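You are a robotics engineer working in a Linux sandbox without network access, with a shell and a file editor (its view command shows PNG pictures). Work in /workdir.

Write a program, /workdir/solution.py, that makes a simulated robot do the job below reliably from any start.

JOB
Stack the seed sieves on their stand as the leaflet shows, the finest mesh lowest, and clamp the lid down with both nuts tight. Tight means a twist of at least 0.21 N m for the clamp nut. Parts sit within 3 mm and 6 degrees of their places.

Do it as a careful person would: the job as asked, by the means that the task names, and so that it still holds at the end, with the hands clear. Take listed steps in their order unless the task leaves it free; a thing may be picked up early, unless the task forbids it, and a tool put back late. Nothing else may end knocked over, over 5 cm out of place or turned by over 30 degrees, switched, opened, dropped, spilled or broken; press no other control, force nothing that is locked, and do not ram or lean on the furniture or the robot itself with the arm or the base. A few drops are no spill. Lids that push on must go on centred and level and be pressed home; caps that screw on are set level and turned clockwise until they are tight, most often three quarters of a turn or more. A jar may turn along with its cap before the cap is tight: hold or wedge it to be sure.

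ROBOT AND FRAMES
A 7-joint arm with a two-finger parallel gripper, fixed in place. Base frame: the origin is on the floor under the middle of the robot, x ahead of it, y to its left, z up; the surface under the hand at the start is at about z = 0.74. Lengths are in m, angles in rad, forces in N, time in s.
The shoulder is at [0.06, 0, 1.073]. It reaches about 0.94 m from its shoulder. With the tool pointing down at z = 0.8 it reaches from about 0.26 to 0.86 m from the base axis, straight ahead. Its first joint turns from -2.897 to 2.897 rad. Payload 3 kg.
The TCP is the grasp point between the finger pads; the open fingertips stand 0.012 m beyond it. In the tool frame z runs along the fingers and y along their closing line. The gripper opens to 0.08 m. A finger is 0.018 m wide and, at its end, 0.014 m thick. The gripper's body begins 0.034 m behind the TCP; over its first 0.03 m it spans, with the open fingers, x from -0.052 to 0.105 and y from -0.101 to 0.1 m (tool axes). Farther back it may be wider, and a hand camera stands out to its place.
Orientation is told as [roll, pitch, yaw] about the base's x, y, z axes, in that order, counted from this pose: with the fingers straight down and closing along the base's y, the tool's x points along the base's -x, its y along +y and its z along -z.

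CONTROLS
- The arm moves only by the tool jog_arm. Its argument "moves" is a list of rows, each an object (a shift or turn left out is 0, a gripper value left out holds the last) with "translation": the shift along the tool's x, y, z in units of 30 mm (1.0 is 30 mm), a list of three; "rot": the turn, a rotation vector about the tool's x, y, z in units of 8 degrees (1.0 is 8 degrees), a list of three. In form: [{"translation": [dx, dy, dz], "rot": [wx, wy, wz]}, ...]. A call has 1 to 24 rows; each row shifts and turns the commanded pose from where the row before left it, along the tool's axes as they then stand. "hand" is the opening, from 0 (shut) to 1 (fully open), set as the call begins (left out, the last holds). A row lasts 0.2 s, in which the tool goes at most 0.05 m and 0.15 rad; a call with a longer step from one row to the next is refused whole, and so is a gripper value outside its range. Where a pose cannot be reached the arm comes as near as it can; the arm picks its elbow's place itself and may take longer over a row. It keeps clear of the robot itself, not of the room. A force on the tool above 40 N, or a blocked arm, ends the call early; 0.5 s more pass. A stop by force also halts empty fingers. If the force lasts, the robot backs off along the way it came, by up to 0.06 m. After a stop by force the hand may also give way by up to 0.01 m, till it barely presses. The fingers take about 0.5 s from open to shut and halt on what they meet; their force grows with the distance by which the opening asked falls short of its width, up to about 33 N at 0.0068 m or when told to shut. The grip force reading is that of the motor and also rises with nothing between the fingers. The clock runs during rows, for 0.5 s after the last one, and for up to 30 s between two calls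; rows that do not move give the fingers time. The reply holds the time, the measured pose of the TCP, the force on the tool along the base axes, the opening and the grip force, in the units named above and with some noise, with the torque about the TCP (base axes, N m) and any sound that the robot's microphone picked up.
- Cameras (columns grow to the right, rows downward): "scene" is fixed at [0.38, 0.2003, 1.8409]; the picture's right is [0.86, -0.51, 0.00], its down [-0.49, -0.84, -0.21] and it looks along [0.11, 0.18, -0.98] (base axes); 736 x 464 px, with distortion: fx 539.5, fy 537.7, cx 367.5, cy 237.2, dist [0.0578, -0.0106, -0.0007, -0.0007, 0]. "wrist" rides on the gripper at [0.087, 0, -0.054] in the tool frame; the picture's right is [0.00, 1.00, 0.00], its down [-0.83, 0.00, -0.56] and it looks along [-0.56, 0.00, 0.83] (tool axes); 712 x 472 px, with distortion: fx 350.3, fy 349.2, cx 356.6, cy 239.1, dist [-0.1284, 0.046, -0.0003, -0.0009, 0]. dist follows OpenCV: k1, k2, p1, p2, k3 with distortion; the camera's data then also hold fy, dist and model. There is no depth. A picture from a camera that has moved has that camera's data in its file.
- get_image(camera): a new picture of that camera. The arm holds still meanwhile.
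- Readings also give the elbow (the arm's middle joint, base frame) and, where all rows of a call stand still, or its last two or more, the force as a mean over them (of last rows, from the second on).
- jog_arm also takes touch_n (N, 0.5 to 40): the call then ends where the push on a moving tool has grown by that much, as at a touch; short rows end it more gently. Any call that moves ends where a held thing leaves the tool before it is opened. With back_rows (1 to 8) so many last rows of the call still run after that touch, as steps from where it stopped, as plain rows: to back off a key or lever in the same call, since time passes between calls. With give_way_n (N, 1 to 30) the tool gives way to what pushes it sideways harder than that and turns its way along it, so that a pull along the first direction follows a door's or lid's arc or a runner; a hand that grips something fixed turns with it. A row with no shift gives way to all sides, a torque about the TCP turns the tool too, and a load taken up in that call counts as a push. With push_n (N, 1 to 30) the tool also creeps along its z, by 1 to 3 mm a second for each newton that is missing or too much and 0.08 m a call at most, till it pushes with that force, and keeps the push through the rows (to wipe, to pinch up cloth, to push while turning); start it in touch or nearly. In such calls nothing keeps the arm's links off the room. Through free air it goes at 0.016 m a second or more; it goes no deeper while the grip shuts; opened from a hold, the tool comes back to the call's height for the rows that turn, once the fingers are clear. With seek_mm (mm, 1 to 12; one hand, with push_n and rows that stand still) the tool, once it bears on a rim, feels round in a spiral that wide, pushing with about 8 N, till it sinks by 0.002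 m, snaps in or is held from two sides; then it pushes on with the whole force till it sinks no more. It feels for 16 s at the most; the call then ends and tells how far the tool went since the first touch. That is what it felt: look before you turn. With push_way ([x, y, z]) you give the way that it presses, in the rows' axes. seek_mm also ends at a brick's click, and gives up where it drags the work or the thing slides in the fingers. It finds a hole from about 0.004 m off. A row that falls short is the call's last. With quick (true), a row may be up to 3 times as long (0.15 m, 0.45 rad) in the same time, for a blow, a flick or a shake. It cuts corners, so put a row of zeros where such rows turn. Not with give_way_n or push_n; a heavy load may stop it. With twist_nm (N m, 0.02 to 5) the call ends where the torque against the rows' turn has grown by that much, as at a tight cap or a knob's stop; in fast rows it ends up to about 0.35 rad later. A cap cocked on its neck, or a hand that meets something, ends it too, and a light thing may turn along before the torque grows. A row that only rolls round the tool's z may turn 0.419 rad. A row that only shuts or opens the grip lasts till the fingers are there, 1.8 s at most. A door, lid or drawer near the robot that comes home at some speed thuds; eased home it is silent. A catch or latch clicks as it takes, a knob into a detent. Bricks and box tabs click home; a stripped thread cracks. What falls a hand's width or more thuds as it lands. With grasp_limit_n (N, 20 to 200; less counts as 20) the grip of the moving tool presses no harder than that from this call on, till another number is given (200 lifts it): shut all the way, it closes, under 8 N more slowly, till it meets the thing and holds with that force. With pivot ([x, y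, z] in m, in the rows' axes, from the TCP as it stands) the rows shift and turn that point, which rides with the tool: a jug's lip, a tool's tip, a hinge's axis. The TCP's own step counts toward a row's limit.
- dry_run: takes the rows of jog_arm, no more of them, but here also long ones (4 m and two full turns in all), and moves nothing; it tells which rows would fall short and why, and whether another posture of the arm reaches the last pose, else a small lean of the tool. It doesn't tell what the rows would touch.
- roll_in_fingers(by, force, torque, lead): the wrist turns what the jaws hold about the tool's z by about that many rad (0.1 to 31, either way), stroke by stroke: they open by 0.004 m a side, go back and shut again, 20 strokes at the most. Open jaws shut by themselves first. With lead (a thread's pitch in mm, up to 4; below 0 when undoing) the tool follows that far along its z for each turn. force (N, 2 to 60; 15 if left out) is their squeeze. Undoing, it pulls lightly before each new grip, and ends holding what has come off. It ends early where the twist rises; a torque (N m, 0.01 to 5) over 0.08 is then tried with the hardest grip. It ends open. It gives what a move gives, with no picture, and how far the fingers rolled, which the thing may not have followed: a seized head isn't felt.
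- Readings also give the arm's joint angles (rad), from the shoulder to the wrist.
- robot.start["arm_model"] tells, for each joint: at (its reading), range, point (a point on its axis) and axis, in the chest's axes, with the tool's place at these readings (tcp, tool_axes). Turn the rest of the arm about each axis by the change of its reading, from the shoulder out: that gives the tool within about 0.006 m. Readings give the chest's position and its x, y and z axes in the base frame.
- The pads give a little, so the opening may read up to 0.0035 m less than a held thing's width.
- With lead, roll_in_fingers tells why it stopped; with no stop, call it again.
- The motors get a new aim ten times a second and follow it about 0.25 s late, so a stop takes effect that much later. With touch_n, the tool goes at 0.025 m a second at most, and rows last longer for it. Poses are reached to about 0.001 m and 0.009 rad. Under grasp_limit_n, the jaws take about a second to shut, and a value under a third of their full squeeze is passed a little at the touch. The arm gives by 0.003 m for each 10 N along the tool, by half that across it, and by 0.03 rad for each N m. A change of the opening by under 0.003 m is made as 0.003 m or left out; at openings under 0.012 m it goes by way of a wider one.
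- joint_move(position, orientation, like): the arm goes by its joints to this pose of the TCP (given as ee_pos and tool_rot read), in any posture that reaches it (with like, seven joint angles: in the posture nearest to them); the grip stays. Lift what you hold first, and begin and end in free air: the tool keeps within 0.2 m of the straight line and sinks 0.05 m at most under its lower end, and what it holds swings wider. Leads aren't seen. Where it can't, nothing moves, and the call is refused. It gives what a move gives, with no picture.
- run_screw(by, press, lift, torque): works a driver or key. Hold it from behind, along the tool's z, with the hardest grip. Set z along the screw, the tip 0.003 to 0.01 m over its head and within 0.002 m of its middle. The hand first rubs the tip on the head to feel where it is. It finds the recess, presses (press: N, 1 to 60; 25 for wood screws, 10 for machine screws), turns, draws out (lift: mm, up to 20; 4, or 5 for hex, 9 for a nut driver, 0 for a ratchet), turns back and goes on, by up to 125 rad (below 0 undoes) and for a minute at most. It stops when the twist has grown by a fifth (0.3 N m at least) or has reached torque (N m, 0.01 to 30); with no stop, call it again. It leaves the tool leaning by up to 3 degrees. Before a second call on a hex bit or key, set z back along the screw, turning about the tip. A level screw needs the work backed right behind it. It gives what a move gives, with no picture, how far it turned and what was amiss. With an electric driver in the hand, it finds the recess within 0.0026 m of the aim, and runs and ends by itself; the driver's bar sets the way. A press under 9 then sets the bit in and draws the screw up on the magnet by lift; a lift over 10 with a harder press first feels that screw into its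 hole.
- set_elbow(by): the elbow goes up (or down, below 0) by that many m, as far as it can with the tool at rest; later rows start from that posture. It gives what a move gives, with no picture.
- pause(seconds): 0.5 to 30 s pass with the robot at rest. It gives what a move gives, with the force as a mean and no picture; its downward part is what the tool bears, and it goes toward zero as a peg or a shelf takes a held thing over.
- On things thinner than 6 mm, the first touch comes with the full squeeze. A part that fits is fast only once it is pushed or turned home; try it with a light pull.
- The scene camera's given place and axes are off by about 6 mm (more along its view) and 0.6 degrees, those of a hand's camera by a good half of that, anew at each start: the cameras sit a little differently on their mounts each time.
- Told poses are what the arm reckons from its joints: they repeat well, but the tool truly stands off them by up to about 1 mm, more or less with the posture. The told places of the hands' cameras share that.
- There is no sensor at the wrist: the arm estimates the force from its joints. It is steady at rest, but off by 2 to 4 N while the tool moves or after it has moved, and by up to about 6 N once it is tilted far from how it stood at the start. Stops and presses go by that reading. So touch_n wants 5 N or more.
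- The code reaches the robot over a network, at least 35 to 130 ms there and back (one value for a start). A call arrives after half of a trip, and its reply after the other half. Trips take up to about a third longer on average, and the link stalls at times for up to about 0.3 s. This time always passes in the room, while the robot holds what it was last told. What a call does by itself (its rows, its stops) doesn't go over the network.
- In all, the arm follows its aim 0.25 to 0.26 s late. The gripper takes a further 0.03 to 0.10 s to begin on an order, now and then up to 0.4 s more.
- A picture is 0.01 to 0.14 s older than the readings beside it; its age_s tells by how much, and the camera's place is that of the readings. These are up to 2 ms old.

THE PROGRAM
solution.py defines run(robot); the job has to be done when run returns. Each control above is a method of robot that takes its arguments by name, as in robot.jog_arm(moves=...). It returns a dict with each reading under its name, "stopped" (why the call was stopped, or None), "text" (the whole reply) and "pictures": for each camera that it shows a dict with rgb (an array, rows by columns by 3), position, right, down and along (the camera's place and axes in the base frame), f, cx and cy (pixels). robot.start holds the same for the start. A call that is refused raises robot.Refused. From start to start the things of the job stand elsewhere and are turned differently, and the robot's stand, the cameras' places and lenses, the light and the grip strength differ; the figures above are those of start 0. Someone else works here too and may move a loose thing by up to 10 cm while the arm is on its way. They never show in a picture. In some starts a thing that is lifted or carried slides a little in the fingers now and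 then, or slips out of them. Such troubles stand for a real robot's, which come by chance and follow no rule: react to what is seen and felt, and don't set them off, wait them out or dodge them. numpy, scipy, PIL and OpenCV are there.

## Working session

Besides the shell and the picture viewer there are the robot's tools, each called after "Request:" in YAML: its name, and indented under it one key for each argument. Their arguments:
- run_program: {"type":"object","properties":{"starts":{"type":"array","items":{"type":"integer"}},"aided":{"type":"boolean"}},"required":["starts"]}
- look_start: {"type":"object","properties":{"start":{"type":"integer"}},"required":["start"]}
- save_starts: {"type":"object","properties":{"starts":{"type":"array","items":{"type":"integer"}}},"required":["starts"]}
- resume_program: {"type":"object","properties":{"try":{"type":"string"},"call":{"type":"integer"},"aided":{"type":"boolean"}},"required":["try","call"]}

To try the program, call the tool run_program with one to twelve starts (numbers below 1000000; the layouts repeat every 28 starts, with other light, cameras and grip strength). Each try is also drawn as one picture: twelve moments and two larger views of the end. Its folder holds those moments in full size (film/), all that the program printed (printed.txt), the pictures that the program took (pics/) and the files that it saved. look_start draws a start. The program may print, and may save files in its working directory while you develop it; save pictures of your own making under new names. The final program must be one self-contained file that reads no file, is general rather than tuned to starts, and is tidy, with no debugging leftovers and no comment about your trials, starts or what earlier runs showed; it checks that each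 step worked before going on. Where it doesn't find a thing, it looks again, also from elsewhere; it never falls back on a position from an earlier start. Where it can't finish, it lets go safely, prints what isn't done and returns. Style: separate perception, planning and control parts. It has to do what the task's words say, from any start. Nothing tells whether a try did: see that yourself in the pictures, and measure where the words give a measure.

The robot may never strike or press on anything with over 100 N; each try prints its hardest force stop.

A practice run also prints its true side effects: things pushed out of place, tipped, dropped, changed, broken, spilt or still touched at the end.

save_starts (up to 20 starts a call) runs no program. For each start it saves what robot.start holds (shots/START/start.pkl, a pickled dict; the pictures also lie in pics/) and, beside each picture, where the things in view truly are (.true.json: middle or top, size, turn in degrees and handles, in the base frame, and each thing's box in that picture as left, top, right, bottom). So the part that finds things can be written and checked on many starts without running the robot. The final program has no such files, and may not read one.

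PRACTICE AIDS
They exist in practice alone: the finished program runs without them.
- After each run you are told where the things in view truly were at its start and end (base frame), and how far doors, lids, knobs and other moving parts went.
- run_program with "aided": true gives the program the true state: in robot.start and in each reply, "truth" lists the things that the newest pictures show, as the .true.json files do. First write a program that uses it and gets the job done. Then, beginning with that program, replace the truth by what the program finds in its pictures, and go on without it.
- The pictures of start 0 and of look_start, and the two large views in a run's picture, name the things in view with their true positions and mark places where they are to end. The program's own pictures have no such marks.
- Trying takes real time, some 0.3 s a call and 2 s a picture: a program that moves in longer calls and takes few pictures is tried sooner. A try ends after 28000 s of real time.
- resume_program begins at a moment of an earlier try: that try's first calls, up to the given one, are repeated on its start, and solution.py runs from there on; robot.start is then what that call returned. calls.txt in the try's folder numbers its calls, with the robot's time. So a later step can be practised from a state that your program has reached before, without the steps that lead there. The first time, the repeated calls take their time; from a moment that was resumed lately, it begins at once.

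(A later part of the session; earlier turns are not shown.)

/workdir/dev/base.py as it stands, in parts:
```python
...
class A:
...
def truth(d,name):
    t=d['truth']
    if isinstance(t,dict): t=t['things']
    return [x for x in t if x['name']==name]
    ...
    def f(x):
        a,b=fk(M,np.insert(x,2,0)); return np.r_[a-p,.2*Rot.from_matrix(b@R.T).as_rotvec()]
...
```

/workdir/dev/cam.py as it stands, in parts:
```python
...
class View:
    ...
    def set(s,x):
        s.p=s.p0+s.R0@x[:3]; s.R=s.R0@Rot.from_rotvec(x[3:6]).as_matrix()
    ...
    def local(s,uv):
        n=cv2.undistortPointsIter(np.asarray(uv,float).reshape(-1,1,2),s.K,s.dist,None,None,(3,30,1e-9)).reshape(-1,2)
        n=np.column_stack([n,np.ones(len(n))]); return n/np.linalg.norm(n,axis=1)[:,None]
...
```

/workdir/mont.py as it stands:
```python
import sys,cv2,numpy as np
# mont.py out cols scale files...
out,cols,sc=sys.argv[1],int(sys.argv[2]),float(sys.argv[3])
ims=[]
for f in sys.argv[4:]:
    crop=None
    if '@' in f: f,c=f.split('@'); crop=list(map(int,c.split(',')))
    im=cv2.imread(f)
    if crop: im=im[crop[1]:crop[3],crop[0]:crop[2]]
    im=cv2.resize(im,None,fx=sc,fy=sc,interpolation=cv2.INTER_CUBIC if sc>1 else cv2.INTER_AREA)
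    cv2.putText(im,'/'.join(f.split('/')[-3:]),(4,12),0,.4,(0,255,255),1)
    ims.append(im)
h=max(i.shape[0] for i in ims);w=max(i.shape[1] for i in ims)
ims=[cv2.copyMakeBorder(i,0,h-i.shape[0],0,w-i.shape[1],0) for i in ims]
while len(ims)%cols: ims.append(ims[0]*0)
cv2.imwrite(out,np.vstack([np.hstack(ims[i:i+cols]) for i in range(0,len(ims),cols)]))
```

Request:
run_program:
  starts: [2,4,7,13,15,17,18,20,21,23,24,1]
  aided: true

```text
start 2: the program ran to its end; ended at 26 s after 22 calls; force stops 0; side effects: none; picture: runs/011_start2/film.png
truly, at the start (base frame, m): sieve stand middle [0.427, 0.435, 0.846], turned -41.0 degrees; catch pan middle [0.397, 0.628, 0.76], turned -49.0 degrees; blue sieve middle [0.176, 0.712, 0.76], turned -49.0 degrees; green sieve middle [0.328, 0.706, 0.76], turned -49.0 degrees; yellow sieve middle [0.315, 0.555, 0.76], turned -49.0 degrees; orange sieve middle [0.258, 0.785, 0.76], turned -49.0 degrees; red sieve middle [0.078, 0.551, 0.755], turned -159.0 degrees; sieve lid middle [0.654, 0.339, 0.758], turned -48.0 degrees; clamp bar middle [0.63, 0.171, 0.758], turned -48.0 degrees; steel washer middle [0.697, 0.217, 0.754], turned -48.0 degrees; steel washer middle [0.737, 0.172, 0.754], turned -48.0 degrees; clamp nut middle [0.844, 0.239, 0.749], turned 14.0 degrees; clamp nut middle [0.736, 0.28, 0.752], turned 170.0 degrees; clamp parts tray middle [0.653, 0.258, 0.746], turned -48.0 degrees; sieve leaflet middle [0.662, 0.621, 0.873], turned -48.0 degrees; sieve tray middle [0.287, 0.67, 0.744], turned -49.0 degrees
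truly, at the end (base frame, m): sieve stand middle [0.427, 0.435, 0.846], turned -41.0 degrees; catch pan middle [0.397, 0.628, 0.76], turned -49.0 degrees; blue sieve middle [0.176, 0.712, 0.76], turned -49.0 degrees; green sieve middle [0.328, 0.706, 0.76], turned -49.0 degrees; yellow sieve middle [0.315, 0.555, 0.76], turned -49.0 degrees; orange sieve middle [0.258, 0.785, 0.76], turned -49.0 degrees; red sieve middle [0.078, 0.551, 0.755], turned -159.0 degrees; sieve lid middle [0.654, 0.339, 0.758], turned -48.0 degrees; clamp bar middle [0.63, 0.171, 0.758], turned -48.0 degrees; steel washer middle [0.697, 0.217, 0.754], turned -48.0 degrees; steel washer middle [0.737, 0.172, 0.754], turned -48.0 degrees; clamp nut middle [0.844, 0.239, 0.749], turned 14.0 degrees; clamp nut middle [0.736, 0.28, 0.752], turned 170.0 degrees; sieve leaflet middle [0.662, 0.621, 0.873], turned -48.0 degrees; sieve tray middle [0.287, 0.67, 0.744], turned -49.0 degrees; clamp parts tray middle [0.653, 0.258, 0.746], turned -48.0 degrees

start 4: the program ran to its end; ended at 22 s after 22 calls; force stops 0; side effects: none; picture: runs/011_start4/film.png
truly, at the start (base frame, m): sieve stand middle [0.507, 0.132, 0.846], turned -79.0 degrees; catch pan middle [0.511, 0.43, 0.76], turned -172.0 degrees; blue sieve middle [0.494, 0.523, 0.76], turned -83.0 degrees; green sieve middle [0.616, 0.433, 0.76], turned -83.0 degrees; yellow sieve middle [0.521, 0.315, 0.76], turned -83.0 degrees; orange sieve middle [0.603, 0.537, 0.76], turned -83.0 degrees; red sieve middle [0.332, 0.389, 0.755], turned 176.0 degrees; sieve lid middle [0.654, -0.067, 0.758], turned -67.0 degrees; clamp bar middle [0.563, -0.178, 0.758], turned -83.0 degrees; steel washer middle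 [0.644, -0.178, 0.754], turned -83.0 degrees; steel washer middle [0.652, -0.238, 0.754], turned -83.0 degrees; clamp nut middle [0.767, -0.154, 0.75], turned -142.0 degrees; clamp nut middle [0.867, -0.224, 0.747], turned 73.0 degrees; clamp parts tray middle [0.632, -0.119, 0.746], turned -83.0 degrees
truly, at the end (base frame, m): sieve stand middle [0.507, 0.132, 0.846], turned -79.0 degrees; catch pan middle [0.511, 0.43, 0.76], turned -172.0 degrees; blue sieve middle [0.494, 0.523, 0.76], turned -83.0 degrees; green sieve middle [0.616, 0.433, 0.76], turned -83.0 degrees; yellow sieve middle [0.521, 0.315, 0.76], turned -83.0 degrees; orange sieve middle [0.603, 0.537, 0.76], turned -83.0 degrees; red sieve middle [0.332, 0.389, 0.755], turned 176.0 degrees; sieve lid middle [0.654, -0.067, 0.758], turned -67.0 degrees; clamp bar middle [0.563, -0.178, 0.758], turned -83.0 degrees; steel washer middle [0.644, -0.178, 0.754], turned -83.0 degrees; steel washer middle [0.652, -0.238, 0.754], turned -83.0 degrees; clamp nut middle [0.767, -0.154, 0.75], turned -142.0 degrees; clamp nut middle [0.867, -0.224, 0.747], turned 73.0 degrees; clamp parts tray middle [0.632, -0.119, 0.746], turned -83.0 degrees; sieve tray middle [0.562, 0.426, 0.744], turned -83.0 degrees; sieve leaflet middle [0.859, 0.281, 0.873], turned -84.0 degrees

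start 7: the program ran to its end; ended at 25 s after 22 calls; force stops 0; side effects: none; picture: runs/011_start7/film.png
truly, at the start (base frame, m): sieve stand middle [0.547, 0.142, 0.846], turned -81.0 degrees; catch pan middle [0.591, 0.329, 0.76], turned -77.0 degrees; blue sieve middle [0.438, 0.51, 0.76], turned -77.0 degrees; green sieve middle [0.568, 0.432, 0.76], turned -77.0 degrees; yellow sieve middle [0.484, 0.305, 0.76], turned -77.0 degrees; orange sieve middle [0.535, 0.55, 0.76], turned 5.0 degrees; red sieve middle [0.262, 0.433, 0.755], turned -105.0 degrees; sieve lid middle [0.577, -0.008, 0.758], turned 30.0 degrees; clamp bar middle [0.59, -0.177, 0.758], turned -76.0 degrees; steel washer middle [0.67, -0.167, 0.754], turned -76.0 degrees; steel washer middle [0.685, -0.225, 0.754], turned -76.0 degrees; clamp nut middle [0.693, 0.003, 0.752], turned -55.0 degrees; clamp nut middle [0.804, -0.161, 0.747], turned 144.0 degrees; sieve tray middle [0.514, 0.42, 0.744], turned -77.0 degrees
truly, at the end (base frame, m): sieve stand middle [0.547, 0.142, 0.846], turned -81.0 degrees; catch pan middle [0.591, 0.329, 0.76], turned -77.0 degrees; blue sieve middle [0.438, 0.51, 0.76], turned -77.0 degrees; green sieve middle [0.568, 0.432, 0.76], turned -77.0 degrees; yellow sieve middle [0.484, 0.305, 0.76], turned -77.0 degrees; orange sieve middle [0.535, 0.55, 0.76], turned 5.0 degrees; red sieve middle [0.262, 0.433, 0.755], turned -105.0 degrees; sieve lid middle [0.577, -0.008, 0.758], turned 30.0 degrees; clamp bar middle [0.59, -0.177, 0.758], turned -76.0 degrees; steel washer middle [0.67, -0.167, 0.754], turned -76.0 degrees; steel washer middle [0.685, -0.225, 0.754], turned -76.0 degrees; clamp nut middle [0.693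, 0.003, 0.752], turned -55.0 degrees; clamp nut middle [0.804, -0.161, 0.747], turned 144.0 degrees; sieve leaflet middle [0.827, 0.261, 0.873], turned -80.0 degrees; clamp parts tray middle [0.651, -0.11, 0.746], turned -76.0 degrees; sieve tray middle [0.514, 0.42, 0.744], turned -77.0 degrees

start 13: the program ran to its end; ended at 23 s after 22 calls; force stops 0; side effects: none; picture: runs/011_start13/film.png
truly, at the start (base frame, m): sieve stand middle [0.471, 0.335, 0.846], turned -54.0 degrees; catch pan middle [0.481, 0.548, 0.76], turned -56.0 degrees; blue sieve middle [0.269, 0.652, 0.76], turned 78.0 degrees; green sieve middle [0.423, 0.636, 0.76], turned -56.0 degrees; yellow sieve middle [0.389, 0.487, 0.76], turned -56.0 degrees; orange sieve middle [0.365, 0.723, 0.76], turned -56.0 degrees; red sieve middle [0.173, 0.482, 0.755], turned 59.0 degrees; sieve lid middle [0.631, 0.236, 0.758], turned 31.0 degrees; clamp bar middle [0.646, 0.064, 0.758], turned -56.0 degrees; steel washer middle [0.718, 0.1, 0.754], turned -56.0 degrees; steel washer middle [0.751, 0.05, 0.754], turned -56.0 degrees; clamp nut middle [0.779, 0.193, 0.752], turned 60.0 degrees; clamp nut middle [0.882, 0.072, 0.749], turned -7.0 degrees; clamp parts tray middle [0.681, 0.147, 0.746], turned -56.0 degrees
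truly, at the end (base frame, m): sieve stand middle [0.471, 0.335, 0.846], turned -54.0 degrees; catch pan middle [0.481, 0.548, 0.76], turned -56.0 degrees; blue sieve middle [0.269, 0.652, 0.76], turned 78.0 degrees; green sieve middle [0.423, 0.636, 0.76], turned -56.0 degrees; yellow sieve middle [0.389, 0.487, 0.76], turned -56.0 degrees; orange sieve middle [0.365, 0.723, 0.76], turned -56.0 degrees; red sieve middle [0.173, 0.482, 0.755], turned 59.0 degrees; sieve lid middle [0.631, 0.236, 0.758], turned 31.0 degrees; clamp bar middle [0.646, 0.064, 0.758], turned -56.0 degrees; steel washer middle [0.718, 0.1, 0.754], turned -56.0 degrees; steel washer middle [0.751, 0.05, 0.754], turned -56.0 degrees; clamp nut middle [0.779, 0.193, 0.752], turned 60.0 degrees; clamp nut middle [0.882, 0.072, 0.749], turned -7.0 degrees; sieve leaflet middle [0.711, 0.555, 0.873], turned -58.0 degrees; clamp parts tray middle [0.681, 0.147, 0.746], turned -56.0 degrees; sieve tray middle [0.377, 0.605, 0.744], turned -56.0 degrees

start 15: the program ran to its end; ended at 24 s after 22 calls; force stops 0; side effects: none; picture: runs/011_start15/film.png
truly, at the start (base frame, m): sieve stand middle [0.614, -0.015, 0.846], turned -102.0 degrees; catch pan middle [0.712, 0.167, 0.76], turned -92.0 degrees; blue sieve middle [0.61, 0.381, 0.76], turned -92.0 degrees; green sieve middle [0.638, 0.275, 0.76], turned -102.0 degrees; yellow sieve middle [0.602, 0.172, 0.76], turned -92.0 degrees; orange sieve middle [0.72, 0.377, 0.76], turned -92.0 degrees; red sieve middle [0.505, 0.267, 0.756], turned -157.0 degrees; sieve lid middle [0.648, -0.261, 0.758], turned 11.0 degrees; clamp bar middle [0.533, -0.338, 0.758], turned -95.0 degrees; steel washer middle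 [0.612, -0.355, 0.754], turned -95.0 degrees; steel washer middle [0.606, -0.415, 0.754], turned -95.0 degrees; clamp nut middle [0.74, -0.332, 0.749], turned 142.0 degrees; clamp nut middle [0.664, -0.452, 0.752], turned -69.0 degrees; sieve tray middle [0.661, 0.274, 0.744], turned -92.0 degrees
truly, at the end (base frame, m): sieve stand middle [0.614, -0.015, 0.846], turned -102.0 degrees; catch pan middle [0.712, 0.167, 0.76], turned -92.0 degrees; blue sieve middle [0.61, 0.381, 0.76], turned -92.0 degrees; green sieve middle [0.638, 0.275, 0.76], turned -102.0 degrees; yellow sieve middle [0.602, 0.172, 0.76], turned -92.0 degrees; orange sieve middle [0.72, 0.377, 0.76], turned -92.0 degrees; red sieve middle [0.505, 0.267, 0.756], turned -157.0 degrees; sieve lid middle [0.648, -0.261, 0.758], turned 11.0 degrees; clamp bar middle [0.533, -0.338, 0.758], turned -95.0 degrees; steel washer middle [0.612, -0.355, 0.754], turned -95.0 degrees; steel washer middle [0.606, -0.415, 0.754], turned -95.0 degrees; clamp nut middle [0.74, -0.332, 0.749], turned 142.0 degrees; clamp nut middle [0.664, -0.452, 0.752], turned -69.0 degrees; sieve leaflet middle [0.906, -0.107, 0.873], turned -94.0 degrees; clamp parts tray middle [0.612, -0.295, 0.746], turned -95.0 degrees; sieve tray middle [0.661, 0.274, 0.744], turned -92.0 degrees

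start 17: the program ran to its end; ended at 27 s after 22 calls; force stops 0; side effects: none; picture: runs/011_start17/film.png
truly, at the start (base frame, m): sieve stand middle [0.364, 0.545, 0.846], turned -39.0 degrees; catch pan middle [0.25, 0.706, 0.76], turned -39.0 degrees; blue sieve middle [0.029, 0.614, 0.756], turned -122.0 degrees; green sieve middle [0.168, 0.772, 0.76], turned -39.0 degrees; yellow sieve middle [0.181, 0.621, 0.76], turned -39.0 degrees; orange sieve middle [0.086, 0.838, 0.76], turned -39.0 degrees; red sieve middle [0.099, 0.686, 0.76], turned -39.0 degrees; sieve lid middle [0.561, 0.434, 0.758], turned -169.0 degrees; clamp bar middle [0.578, 0.305, 0.758], turned -38.0 degrees; steel washer middle [0.636, 0.361, 0.754], turned -38.0 degrees; steel washer middle [0.683, 0.324, 0.754], turned -38.0 degrees; clamp nut middle [0.788, 0.369, 0.75], turned -79.0 degrees; clamp nut middle [0.726, 0.379, 0.752], turned 52.0 degrees
truly, at the end (base frame, m): sieve stand middle [0.364, 0.545, 0.846], turned -39.0 degrees; catch pan middle [0.25, 0.706, 0.76], turned -39.0 degrees; blue sieve middle [0.029, 0.614, 0.756], turned -122.0 degrees; green sieve middle [0.168, 0.772, 0.76], turned -39.0 degrees; yellow sieve middle [0.181, 0.621, 0.76], turned -39.0 degrees; orange sieve middle [0.086, 0.838, 0.76], turned -39.0 degrees; red sieve middle [0.099, 0.686, 0.76], turned -39.0 degrees; sieve lid middle [0.561, 0.434, 0.758], turned -169.0 degrees; clamp bar middle [0.578, 0.305, 0.758], turned -38.0 degrees; steel washer middle [0.636, 0.361, 0.754], turned -38.0 degrees; steel washer middle [0.683, 0.324, 0.754], turned -38.0 degrees; clamp nut middle [0.788, 0.369, 0.75], turned -79.0 degrees; clamp nut middle [0.726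, 0.379, 0.752], turned 52.0 degrees; sieve leaflet middle [0.619, 0.704, 0.873], turned -29.0 degrees; clamp parts tray middle [0.586, 0.395, 0.746], turned -38.0 degrees; sieve tray middle [0.134, 0.729, 0.744], turned -39.0 degrees

start 18: the program ran to its end; ended at 22 s after 22 calls; force stops 0; side effects: none; picture: runs/011_start18/film.png
truly, at the start (base frame, m): sieve stand middle [0.561, 0.178, 0.846], turned -83.0 degrees; catch pan middle [0.668, 0.369, 0.76], turned -84.0 degrees; blue sieve middle [0.375, 0.447, 0.755], turned 152.0 degrees; green sieve middle [0.657, 0.473, 0.76], turned -84.0 degrees; yellow sieve middle [0.558, 0.358, 0.76], turned -84.0 degrees; orange sieve middle [0.609, 0.591, 0.76], turned 78.0 degrees; red sieve middle [0.548, 0.462, 0.76], turned -84.0 degrees; sieve lid middle [0.672, -0.041, 0.758], turned -117.0 degrees; clamp bar middle [0.587, -0.137, 0.758], turned -84.0 degrees; steel washer middle [0.668, -0.139, 0.754], turned -84.0 degrees; steel washer middle [0.674, -0.198, 0.754], turned -84.0 degrees; clamp nut middle [0.713, 0.067, 0.752], turned -144.0 degrees; clamp nut middle [0.746, -0.217, 0.752], turned -99.0 degrees; sieve tray middle [0.603, 0.468, 0.744], turned -84.0 degrees
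truly, at the end (base frame, m): sieve stand middle [0.561, 0.178, 0.846], turned -83.0 degrees; catch pan middle [0.668, 0.369, 0.76], turned -84.0 degrees; blue sieve middle [0.375, 0.447, 0.755], turned 152.0 degrees; green sieve middle [0.657, 0.473, 0.76], turned -84.0 degrees; yellow sieve middle [0.558, 0.358, 0.76], turned -84.0 degrees; orange sieve middle [0.609, 0.591, 0.76], turned 78.0 degrees; red sieve middle [0.548, 0.462, 0.76], turned -84.0 degrees; sieve lid middle [0.672, -0.041, 0.758], turned -117.0 degrees; clamp bar middle [0.587, -0.137, 0.758], turned -84.0 degrees; steel washer middle [0.668, -0.139, 0.754], turned -84.0 degrees; steel washer middle [0.674, -0.198, 0.754], turned -84.0 degrees; clamp nut middle [0.713, 0.067, 0.752], turned -144.0 degrees; clamp nut middle [0.746, -0.217, 0.752], turned -99.0 degrees; sieve leaflet middle [0.908, 0.129, 0.873], turned -90.0 degrees; clamp parts tray middle [0.657, -0.08, 0.746], turned -84.0 degrees; sieve tray middle [0.603, 0.468, 0.744], turned -84.0 degrees

start 20: the program ran to its end; ended at 24 s after 22 calls; force stops 0; side effects: none; picture: runs/011_start20/film.png
truly, at the start (base frame, m): sieve stand middle [0.517, 0.332, 0.846], turned -54.0 degrees; catch pan middle [0.498, 0.544, 0.76], turned -52.0 degrees; blue sieve middle [0.283, 0.643, 0.76], turned -52.0 degrees; green sieve middle [0.434, 0.627, 0.76], turned -52.0 degrees; yellow sieve middle [0.411, 0.477, 0.76], turned -52.0 degrees; orange sieve middle [0.37, 0.71, 0.76], turned -52.0 degrees; red sieve middle [0.347, 0.56, 0.76], turned -52.0 degrees; sieve lid middle [0.685, 0.255, 0.758], turned -171.0 degrees; clamp bar middle [0.698, 0.073, 0.758], turned -52.0 degrees; steel washer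 middle [0.767, 0.114, 0.754], turned -52.0 degrees; steel washer middle [0.804, 0.066, 0.754], turned -52.0 degrees; clamp nut middle [0.837, 0.179, 0.752], turned -14.0 degrees; clamp nut middle [0.938, 0.096, 0.747], turned 128.0 degrees
truly, at the end (base frame, m): sieve stand middle [0.517, 0.332, 0.846], turned -54.0 degrees; catch pan middle [0.498, 0.544, 0.76], turned -52.0 degrees; blue sieve middle [0.283, 0.643, 0.76], turned -52.0 degrees; green sieve middle [0.434, 0.627, 0.76], turned -52.0 degrees; yellow sieve middle [0.411, 0.477, 0.76], turned -52.0 degrees; orange sieve middle [0.37, 0.71, 0.76], turned -52.0 degrees; red sieve middle [0.347, 0.56, 0.76], turned -52.0 degrees; sieve lid middle [0.685, 0.255, 0.758], turned -171.0 degrees; clamp bar middle [0.698, 0.073, 0.758], turned -52.0 degrees; steel washer middle [0.767, 0.114, 0.754], turned -52.0 degrees; steel washer middle [0.804, 0.066, 0.754], turned -52.0 degrees; clamp nut middle [0.837, 0.179, 0.752], turned -14.0 degrees; clamp nut middle [0.938, 0.096, 0.747], turned 128.0 degrees; sieve leaflet middle [0.772, 0.568, 0.873], turned -53.0 degrees; clamp parts tray middle [0.727, 0.158, 0.746], turned -52.0 degrees; sieve tray middle [0.39, 0.593, 0.744], turned -52.0 degrees

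start 21: the program ran to its end; ended at 26 s after 22 calls; force stops 0; side effects: none; picture: runs/011_start21/film.png
truly, at the start (base frame, m): sieve stand middle [0.605, 0.334, 0.846], turned -49.0 degrees; catch pan middle [0.561, 0.519, 0.76], turned 42.0 degrees; blue sieve middle [0.352, 0.647, 0.76], turned -55.0 degrees; green sieve middle [0.502, 0.623, 0.76], turned -55.0 degrees; yellow sieve middle [0.471, 0.474, 0.76], turned -55.0 degrees; orange sieve middle [0.443, 0.709, 0.76], turned -55.0 degrees; red sieve middle [0.248, 0.504, 0.755], turned -31.0 degrees; sieve lid middle [0.78, 0.137, 0.758], turned 35.0 degrees; clamp bar middle [0.735, 0.025, 0.758], turned -57.0 degrees; steel washer middle [0.807, 0.06, 0.754], turned -57.0 degrees; steel washer middle [0.84, 0.01, 0.754], turned -57.0 degrees; clamp nut middle [0.895, 0.183, 0.747], turned 104.0 degrees; clamp nut middle [0.926, 0.061, 0.752], turned 168.0 degrees
truly, at the end (base frame, m): sieve stand middle [0.605, 0.334, 0.846], turned -49.0 degrees; catch pan middle [0.561, 0.519, 0.76], turned 42.0 degrees; blue sieve middle [0.352, 0.647, 0.76], turned -55.0 degrees; green sieve middle [0.502, 0.623, 0.76], turned -55.0 degrees; yellow sieve middle [0.471, 0.474, 0.76], turned -55.0 degrees; orange sieve middle [0.443, 0.709, 0.76], turned -55.0 degrees; red sieve middle [0.248, 0.504, 0.755], turned -31.0 degrees; sieve lid middle [0.78, 0.137, 0.758], turned 35.0 degrees; clamp bar middle [0.735, 0.025, 0.758], turned -57.0 degrees; steel washer middle [0.807, 0.06, 0.754], turned -57.0 degrees; steel washer middle [0.84, 0.01, 0.754], turned -57.0 degrees; clamp nut middle [0.895, 0.183, 0.747], turned 104.0 degrees; clamp nut middle [0.926, 0.061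, 0.752], turned 168.0 degrees; sieve leaflet middle [0.831, 0.475, 0.873], turned -54.0 degrees; clamp parts tray middle [0.77, 0.108, 0.746], turned -57.0 degrees; sieve tray middle [0.457, 0.591, 0.744], turned -55.0 degrees

start 23: the program ran to its end; ended at 25 s after 22 calls; force stops 0; side effects: none; picture: runs/011_start23/film.png
truly, at the start (base frame, m): sieve stand middle [0.587, 0.119, 0.846], turned -81.0 degrees; catch pan middle [0.62, 0.3, 0.76], turned -77.0 degrees; blue sieve middle [0.466, 0.48, 0.76], turned -77.0 degrees; green sieve middle [0.597, 0.402, 0.76], turned -77.0 degrees; yellow sieve middle [0.515, 0.313, 0.76], turned -2.0 degrees; orange sieve middle [0.573, 0.505, 0.76], turned -77.0 degrees; red sieve middle [0.319, 0.343, 0.755], turned -28.0 degrees; sieve lid middle [0.685, -0.049, 0.758], turned -77.0 degrees; clamp bar middle [0.604, -0.211, 0.758], turned -77.0 degrees; steel washer middle [0.684, -0.203, 0.754], turned -77.0 degrees; steel washer middle [0.697, -0.262, 0.754], turned -77.0 degrees; clamp nut middle [0.75, -0.119, 0.752], turned 36.0 degrees; clamp nut middle [0.814, -0.211, 0.75], turned -71.0 degrees; sieve tray middle [0.543, 0.39, 0.744], turned -77.0 degrees
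truly, at the end (base frame, m): sieve stand middle [0.587, 0.119, 0.846], turned -81.0 degrees; catch pan middle [0.62, 0.3, 0.76], turned -77.0 degrees; blue sieve middle [0.466, 0.48, 0.76], turned -77.0 degrees; green sieve middle [0.597, 0.402, 0.76], turned -77.0 degrees; yellow sieve middle [0.515, 0.313, 0.76], turned -2.0 degrees; orange sieve middle [0.573, 0.505, 0.76], turned -77.0 degrees; red sieve middle [0.319, 0.343, 0.755], turned -28.0 degrees; sieve lid middle [0.685, -0.049, 0.758], turned -77.0 degrees; clamp bar middle [0.604, -0.211, 0.758], turned -77.0 degrees; steel washer middle [0.684, -0.203, 0.754], turned -77.0 degrees; steel washer middle [0.697, -0.262, 0.754], turned -77.0 degrees; clamp nut middle [0.75, -0.119, 0.752], turned 36.0 degrees; clamp nut middle [0.814, -0.211, 0.75], turned -71.0 degrees; sieve leaflet middle [0.889, 0.117, 0.873], turned -76.0 degrees; sieve tray middle [0.543, 0.39, 0.744], turned -77.0 degrees; clamp parts tray middle [0.666, -0.146, 0.746], turned -77.0 degrees

start 24: the program ran to its end; ended at 23 s after 22 calls; force stops 0; side effects: none; picture: runs/011_start24/film.png
truly, at the start (base frame, m): sieve stand middle [0.545, -0.079, 0.846], turned -103.0 degrees; catch pan middle [0.679, 0.09, 0.76], turned -89.0 degrees; blue sieve middle [0.566, 0.298, 0.76], turned -89.0 degrees; green sieve middle [0.668, 0.395, 0.756], turned 90.0 degrees; yellow sieve middle [0.569, 0.088, 0.76], turned -89.0 degrees; orange sieve middle [0.676, 0.3, 0.76], turned -89.0 degrees; red sieve middle [0.567, 0.193, 0.76], turned -89.0 degrees; sieve lid middle [0.675, -0.243, 0.758], turned 178.0 degrees; clamp bar middle [0.556, -0.407, 0.758], turned -89.0 degrees; steel washer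 middle [0.636, -0.415, 0.754], turned -89.0 degrees; steel washer middle [0.637, -0.475, 0.754], turned -89.0 degrees; clamp nut middle [0.758, -0.528, 0.75], turned 11.0 degrees; clamp nut middle [0.707, -0.351, 0.752], turned -2.0 degrees; sieve tray middle [0.622, 0.194, 0.744], turned -89.0 degrees
truly, at the end (base frame, m): sieve stand middle [0.545, -0.079, 0.846], turned -103.0 degrees; catch pan middle [0.679, 0.09, 0.76], turned -89.0 degrees; blue sieve middle [0.566, 0.298, 0.76], turned -89.0 degrees; green sieve middle [0.668, 0.395, 0.756], turned 90.0 degrees; yellow sieve middle [0.569, 0.088, 0.76], turned -89.0 degrees; orange sieve middle [0.676, 0.3, 0.76], turned -89.0 degrees; red sieve middle [0.567, 0.193, 0.76], turned -89.0 degrees; sieve lid middle [0.675, -0.243, 0.758], turned 178.0 degrees; clamp bar middle [0.556, -0.407, 0.758], turned -89.0 degrees; steel washer middle [0.636, -0.415, 0.754], turned -89.0 degrees; steel washer middle [0.637, -0.475, 0.754], turned -89.0 degrees; clamp nut middle [0.758, -0.528, 0.75], turned 11.0 degrees; clamp nut middle [0.707, -0.351, 0.752], turned -2.0 degrees; sieve tray middle [0.622, 0.194, 0.744], turned -89.0 degrees; clamp parts tray middle [0.63, -0.356, 0.746], turned -89.0 degrees; sieve leaflet middle [0.902, -0.167, 0.873], turned -91.0 degrees

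start 1: the program ran to its end; ended at 24 s after 22 calls; force stops 0; side effects: none; picture: runs/011_start1/film.png
truly, at the start (base frame, m): sieve stand middle [0.648, 0.171, 0.846], turned -82.0 degrees; catch pan middle [0.7, 0.398, 0.76], turned -80.0 degrees; blue sieve middle [0.554, 0.585, 0.76], turned -80.0 degrees; green sieve middle [0.681, 0.501, 0.76], turned -80.0 degrees; yellow sieve middle [0.592, 0.378, 0.76], turned -80.0 degrees; orange sieve middle [0.662, 0.605, 0.76], turned -80.0 degrees; red sieve middle [0.573, 0.481, 0.76], turned -80.0 degrees; sieve lid middle [0.744, 0.02, 0.758], turned -45.0 degrees; clamp bar middle [0.706, -0.147, 0.758], turned -79.0 degrees; steel washer middle [0.786, -0.141, 0.754], turned -79.0 degrees; steel washer middle [0.798, -0.2, 0.754], turned -79.0 degrees; clamp nut middle [0.835, -0.07, 0.752], turned -81.0 degrees; clamp nut middle [0.894, -0.185, 0.752], turned -176.0 degrees; clamp parts tray middle [0.77, -0.084, 0.746], turned -79.0 degrees
truly, at the end (base frame, m): sieve stand middle [0.648, 0.171, 0.846], turned -82.0 degrees; catch pan middle [0.7, 0.398, 0.76], turned -80.0 degrees; blue sieve middle [0.554, 0.585, 0.76], turned -80.0 degrees; green sieve middle [0.681, 0.501, 0.76], turned -80.0 degrees; yellow sieve middle [0.592, 0.378, 0.76], turned -80.0 degrees; orange sieve middle [0.662, 0.605, 0.76], turned -80.0 degrees; red sieve middle [0.573, 0.481, 0.76], turned -80.0 degrees; sieve lid middle [0.744, 0.02, 0.758], turned -45.0 degrees; clamp bar middle [0.706, -0.147, 0.758], turned -79.0 degrees; steel washer middle [0.786, -0.141, 0.754], turned -79.0 degrees; steel washer middle [0.798, -0.2, 0.754], turned -79.0 degrees; clamp nut middle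 [0.835, -0.07, 0.752], turned -81.0 degrees; clamp nut middle [0.894, -0.185, 0.752], turned -176.0 degrees; sieve leaflet middle [0.961, 0.241, 0.873], turned -78.0 degrees; clamp parts tray middle [0.77, -0.084, 0.746], turned -79.0 degrees
```

```bash
cd /workdir; for d in runs/011_*; do mkdir -p data/$(basename $d); cp -r $d/pics $d/truth.json data/$(basename $d)/; done; ls data/011_start13/pics; cat data/011_start13/pics/004_wrist.json; python mont.py v/m.png 3 0.7 $(ls data/011_start13/pics/*wrist.png | tail -7) $(ls data/011_start1/pics/*wrist.png | tail -7 | head -2)
```

```text
000_scene.json
000_scene.png
000_wrist.json
000_wrist.png
004_wrist.json
004_wrist.png
008_wrist.json
008_wrist.png
011_wrist.json
011_wrist.png
015_wrist.json
015_wrist.png
018_wrist.json
018_wrist.png
022_wrist.json
022_wrist.png
025_wrist.json
025_wrist.png
{"position": [0.342, 0.2307, 1.1134], "right": [-0.6312, 0.7756, -0.0035], "down": [0.6407, 0.5241, 0.5611], "along": [0.437, 0.3519, -0.8278], "f": 350.3, "cx": 356.6, "cy": 239.1, "fy": 349.2, "dist": [-0.1284, 0.046, -0.0003, -0.0009, 0], "model": "radial", "age_s": 0.036}
```

View /workdir/v/m.png

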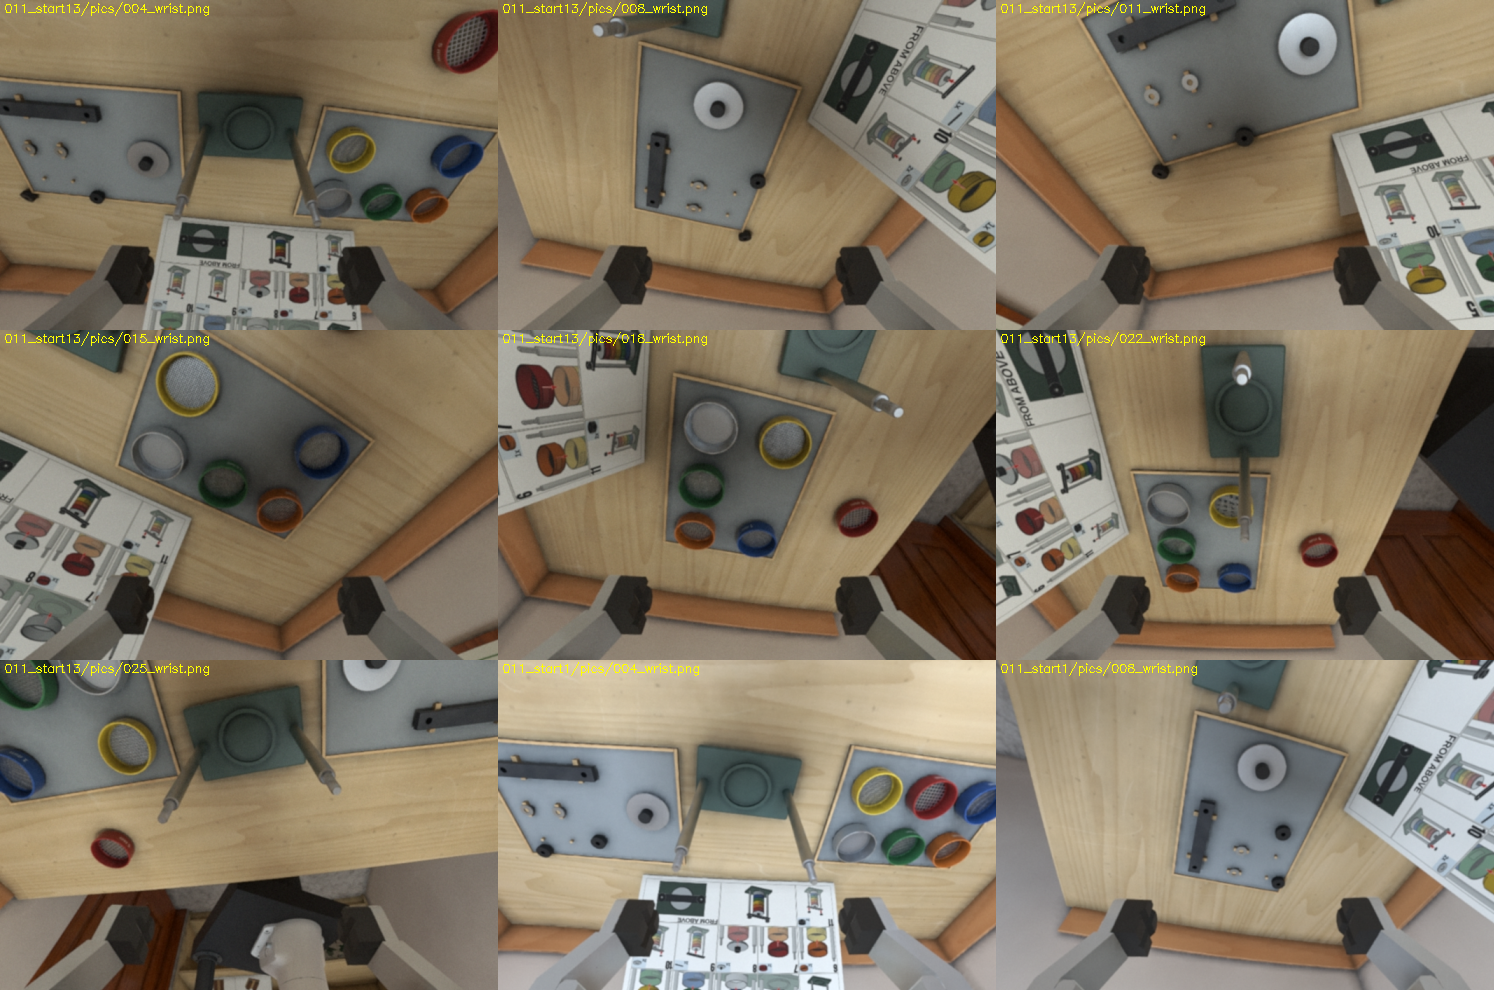

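```bash
cd /workdir/dev && cat > load.py <<'E'
import json,glob,cv2,numpy as np
def pic(f):
    d=json.load(open(f[:-4]+'.json')); d['rgb']=np.ascontiguousarray(cv2.imread(f)[...,::-1]); d['file']=f; return d
def pics(d): return [pic(f) for f in sorted(glob.glob(d+'/pics/*_wrist.png'),key=lambda f:int(f.split('/')[-1].split('_')[0]))]
SURVEYS=sorted(glob.glob('/workdir/data/011_*'),key=lambda s:int(s.split('start')[1]))
def truths(d):
    T=json.load(open(d+'/truth.json')); o={}
    for t in T:
        for x in (t['things'] if isinstance(t,dict) else t): o[x['name'],tuple(np.round(x['centre'],2))]=x
    return list(o.values())
E
cat > cal1.py <<'E'
from cam import *
from load import *
import time
np.set_printoptions(suppress=True,linewidth=200)
sift=cv2.SIFT_create(contrastThreshold=.01,enable_precise_upscale=True)
out={}
for d in SURVEYS:
    V=[View(p) for p in pics(d)]; F=[]
    for v in V:
        g=cv2.cvtColor(v.rgb,cv2.COLOR_RGB2GRAY); m=np.full(g.shape,255,np.uint8); m[315:,:250]=0; m[315:,465:]=0
        k,ds=sift.detectAndCompute(g,m); F.append((v.local(np.array([q.pt for q in k])),ds,np.array([q.size for q in k])))
    M=[]
    for i in range(len(V)):
      for j in range(i):
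        ms=cv2.BFMatcher().knnMatch(F[i][1],F[j][1],k=2)
        ms=[(m.queryIdx,m.trainIdx) for m,n in ms if m.distance<.75*n.distance and F[i][2][m.queryIdx]<8]
        if len(ms)<5: continue
        ms=np.array(ms); M.append([i,j,F[i][0][ms[:,0]],F[j][0][ms[:,1]]])
    def res(x,M,split=False):
        for v in V: v.set(x[:6])
        o=[]
        for i,j,a,b in M:
            ra=a@V[i].R.T;rb=b@V[j].R.T;t=V[j].p-V[i].p;t/=np.linalg.norm(t)
            na=np.cross(t,ra);nb=np.cross(t,rb)
            o.append(350*(na*rb).sum(1)/np.sqrt((na**2).sum(1)+(nb**2).sum(1)))
        return o if split else np.concatenate(o)
    o=res(np.zeros(6),M,True)
    M=[[i,j,a[abs(e)<8],b[abs(e)<8]] for (i,j,a,b),e in zip(M,o)]
    for sub in (range(8),(0,1,2,5)):
        MM=[m for m in M if m[0] in sub and m[1] in sub]; x=np.zeros(6)
        for sc in(2,.5,.3):
            r=least_squares(res,x,args=(MM,),loss='cauchy',f_scale=sc,x_scale=1e-3);x=r.x
        e=res(x,MM); sd=np.sqrt(np.diag(np.linalg.inv(r.jac.T@r.jac)))*.25
        print(d[-7:],np.round(x*1e3,1),np.round(sd*1e3,1),len(e),(abs(e)<.6).sum(),round(np.median(abs(e)),2))
        out.setdefault(d,x)
pickle.dump(out,open('cal1.pkl','wb'))
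E
time python cal1.py
```

```text
_start1 [ -1.3  36.5 -56.3  -5.3  10.6   3.6] [ 0.1  8.  11.9  0.2  0.2  0.2] 1056 802 0.22
_start1 [  -0.4 -129.3  189.3   -2.    11.8    0.2] [  0.2 120.2 176.9   1.2   1.8   0.7] 191 151 0.18
_start2 [  -3.6   69.8 -102.8    0.    -7.2   -0.3] [ 0.2 11.  16.1  0.3  0.4  0.2] 896 636 0.22
_start2 [  -2.4  155.3 -228.7   -0.2  -10.3    3.3] [  0.5  68.7 101.    0.6   1.4   2.3] 219 161 0.18
_start4 [ 2.  -9.8 18.6 -0.3  2.4 -0.9] [ 0.1 10.3 15.   0.3  0.2  0.2] 718 466 0.3
_start4 [   2.4 -120.9  180.3   -1.9    0.5    0.2] [ 0.1 46.2 67.8  0.9  0.7  0.4] 125 81 0.23
_start7 [  1.4 -10.8  19.6   0.8   0.8  -2.7] [0.1 5.6 8.3 0.2 0.3 0.2] 1047 793 0.26
_start7 [ -0.4  46.7 -65.3   0.6   4.3  -5. ] [ 0.1 20.  29.7  0.8  0.7  0.5] 211 171 0.23
start13 [  1.3  31.2 -49.6  -4.1   2.9  -6.1] [0.1 6.8 9.9 0.3 0.3 0.2] 806 580 0.29
start13 [  2.6 -11.5  13.6  -3.2   1.9 -10.3] [  0.2  99.3 146.    1.6   2.3   2. ] 120 70 0.38
start15 [  0.7 -36.   50.3   3.8  -0.9  -3.6] [0.1 4.9 7.2 0.3 0.4 0.2] 996 726 0.22
start15 [  2.2  60.8 -92.    3.9  -3.9  -1.9] [ 0.8 34.6 51.2  1.   1.8  0.7] 173 129 0.16
start17 [ -1.6  12.6 -23.   -6.    2.2  -1.5] [ 0.1  7.9 11.6  0.3  0.2  0.2] 864 630 0.2
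start17 [   -7.6  4373.2 -6467.9    -7.     -8.4    16.9] [   4.1 1137.4 1680.5    1.2    2.     2.4] 96 58 0.35
start18 [   1.8   75.1 -116.6   -2.1    2.5    1.2] [ 0.1  9.2 13.6  0.3  0.3  0.3] 713 493 0.29
start18 [   1.2  111.6 -168.7    1.6    2.8   -0. ] [ 0.3 25.8 38.6  1.3  0.5  1.2] 215 159 0.23
start20 [  3.7 -22.6  34.2   0.3  -4.4  -3.8] [ 0.1  6.9 10.2  0.3  0.3  0.2] 1000 713 0.22
start20 [   3.5 -116.5  172.4   -0.1   -2.4   -7.3] [ 0.5 40.4 59.4  0.8  0.9  1. ] 264 189 0.23
start21 [  1.3 -21.5  32.9   0.7  -1.1  -0.4] [ 0.   9.4 13.9  0.2  0.1  0.2] 1164 877 0.24
start21 [   2.6 -515.7  759.1   -0.4   -1.2    0.2] [  0.5 224.  329.7   0.9   0.6   1. ] 141 110 0.19
start23 [ -0.   17.5 -29.4  -2.7   1.   -7.5] [ 0.2  8.6 12.7  0.2  0.4  0.1] 1075 836 0.21
start23 [   0.6  186.8 -278.    -3.4   -0.6   -5.4] [  0.8 147.2 215.9   0.9   1.5   1.2] 164 124 0.21
start24 [ -2.4 -18.6  27.7  -1.4  -7.    2.4] [ 0.1  8.9 13.   0.3  0.3  0.2] 1044 733 0.28
start24 [  -0.7 -421.3  622.8    1.3  -12.9    9.5] [  0.4 114.  168.    1.1   0.5   1.1] 272 203 0.22
real	0m16.200s
user	0m24.627s
sys	0m0.618s
```

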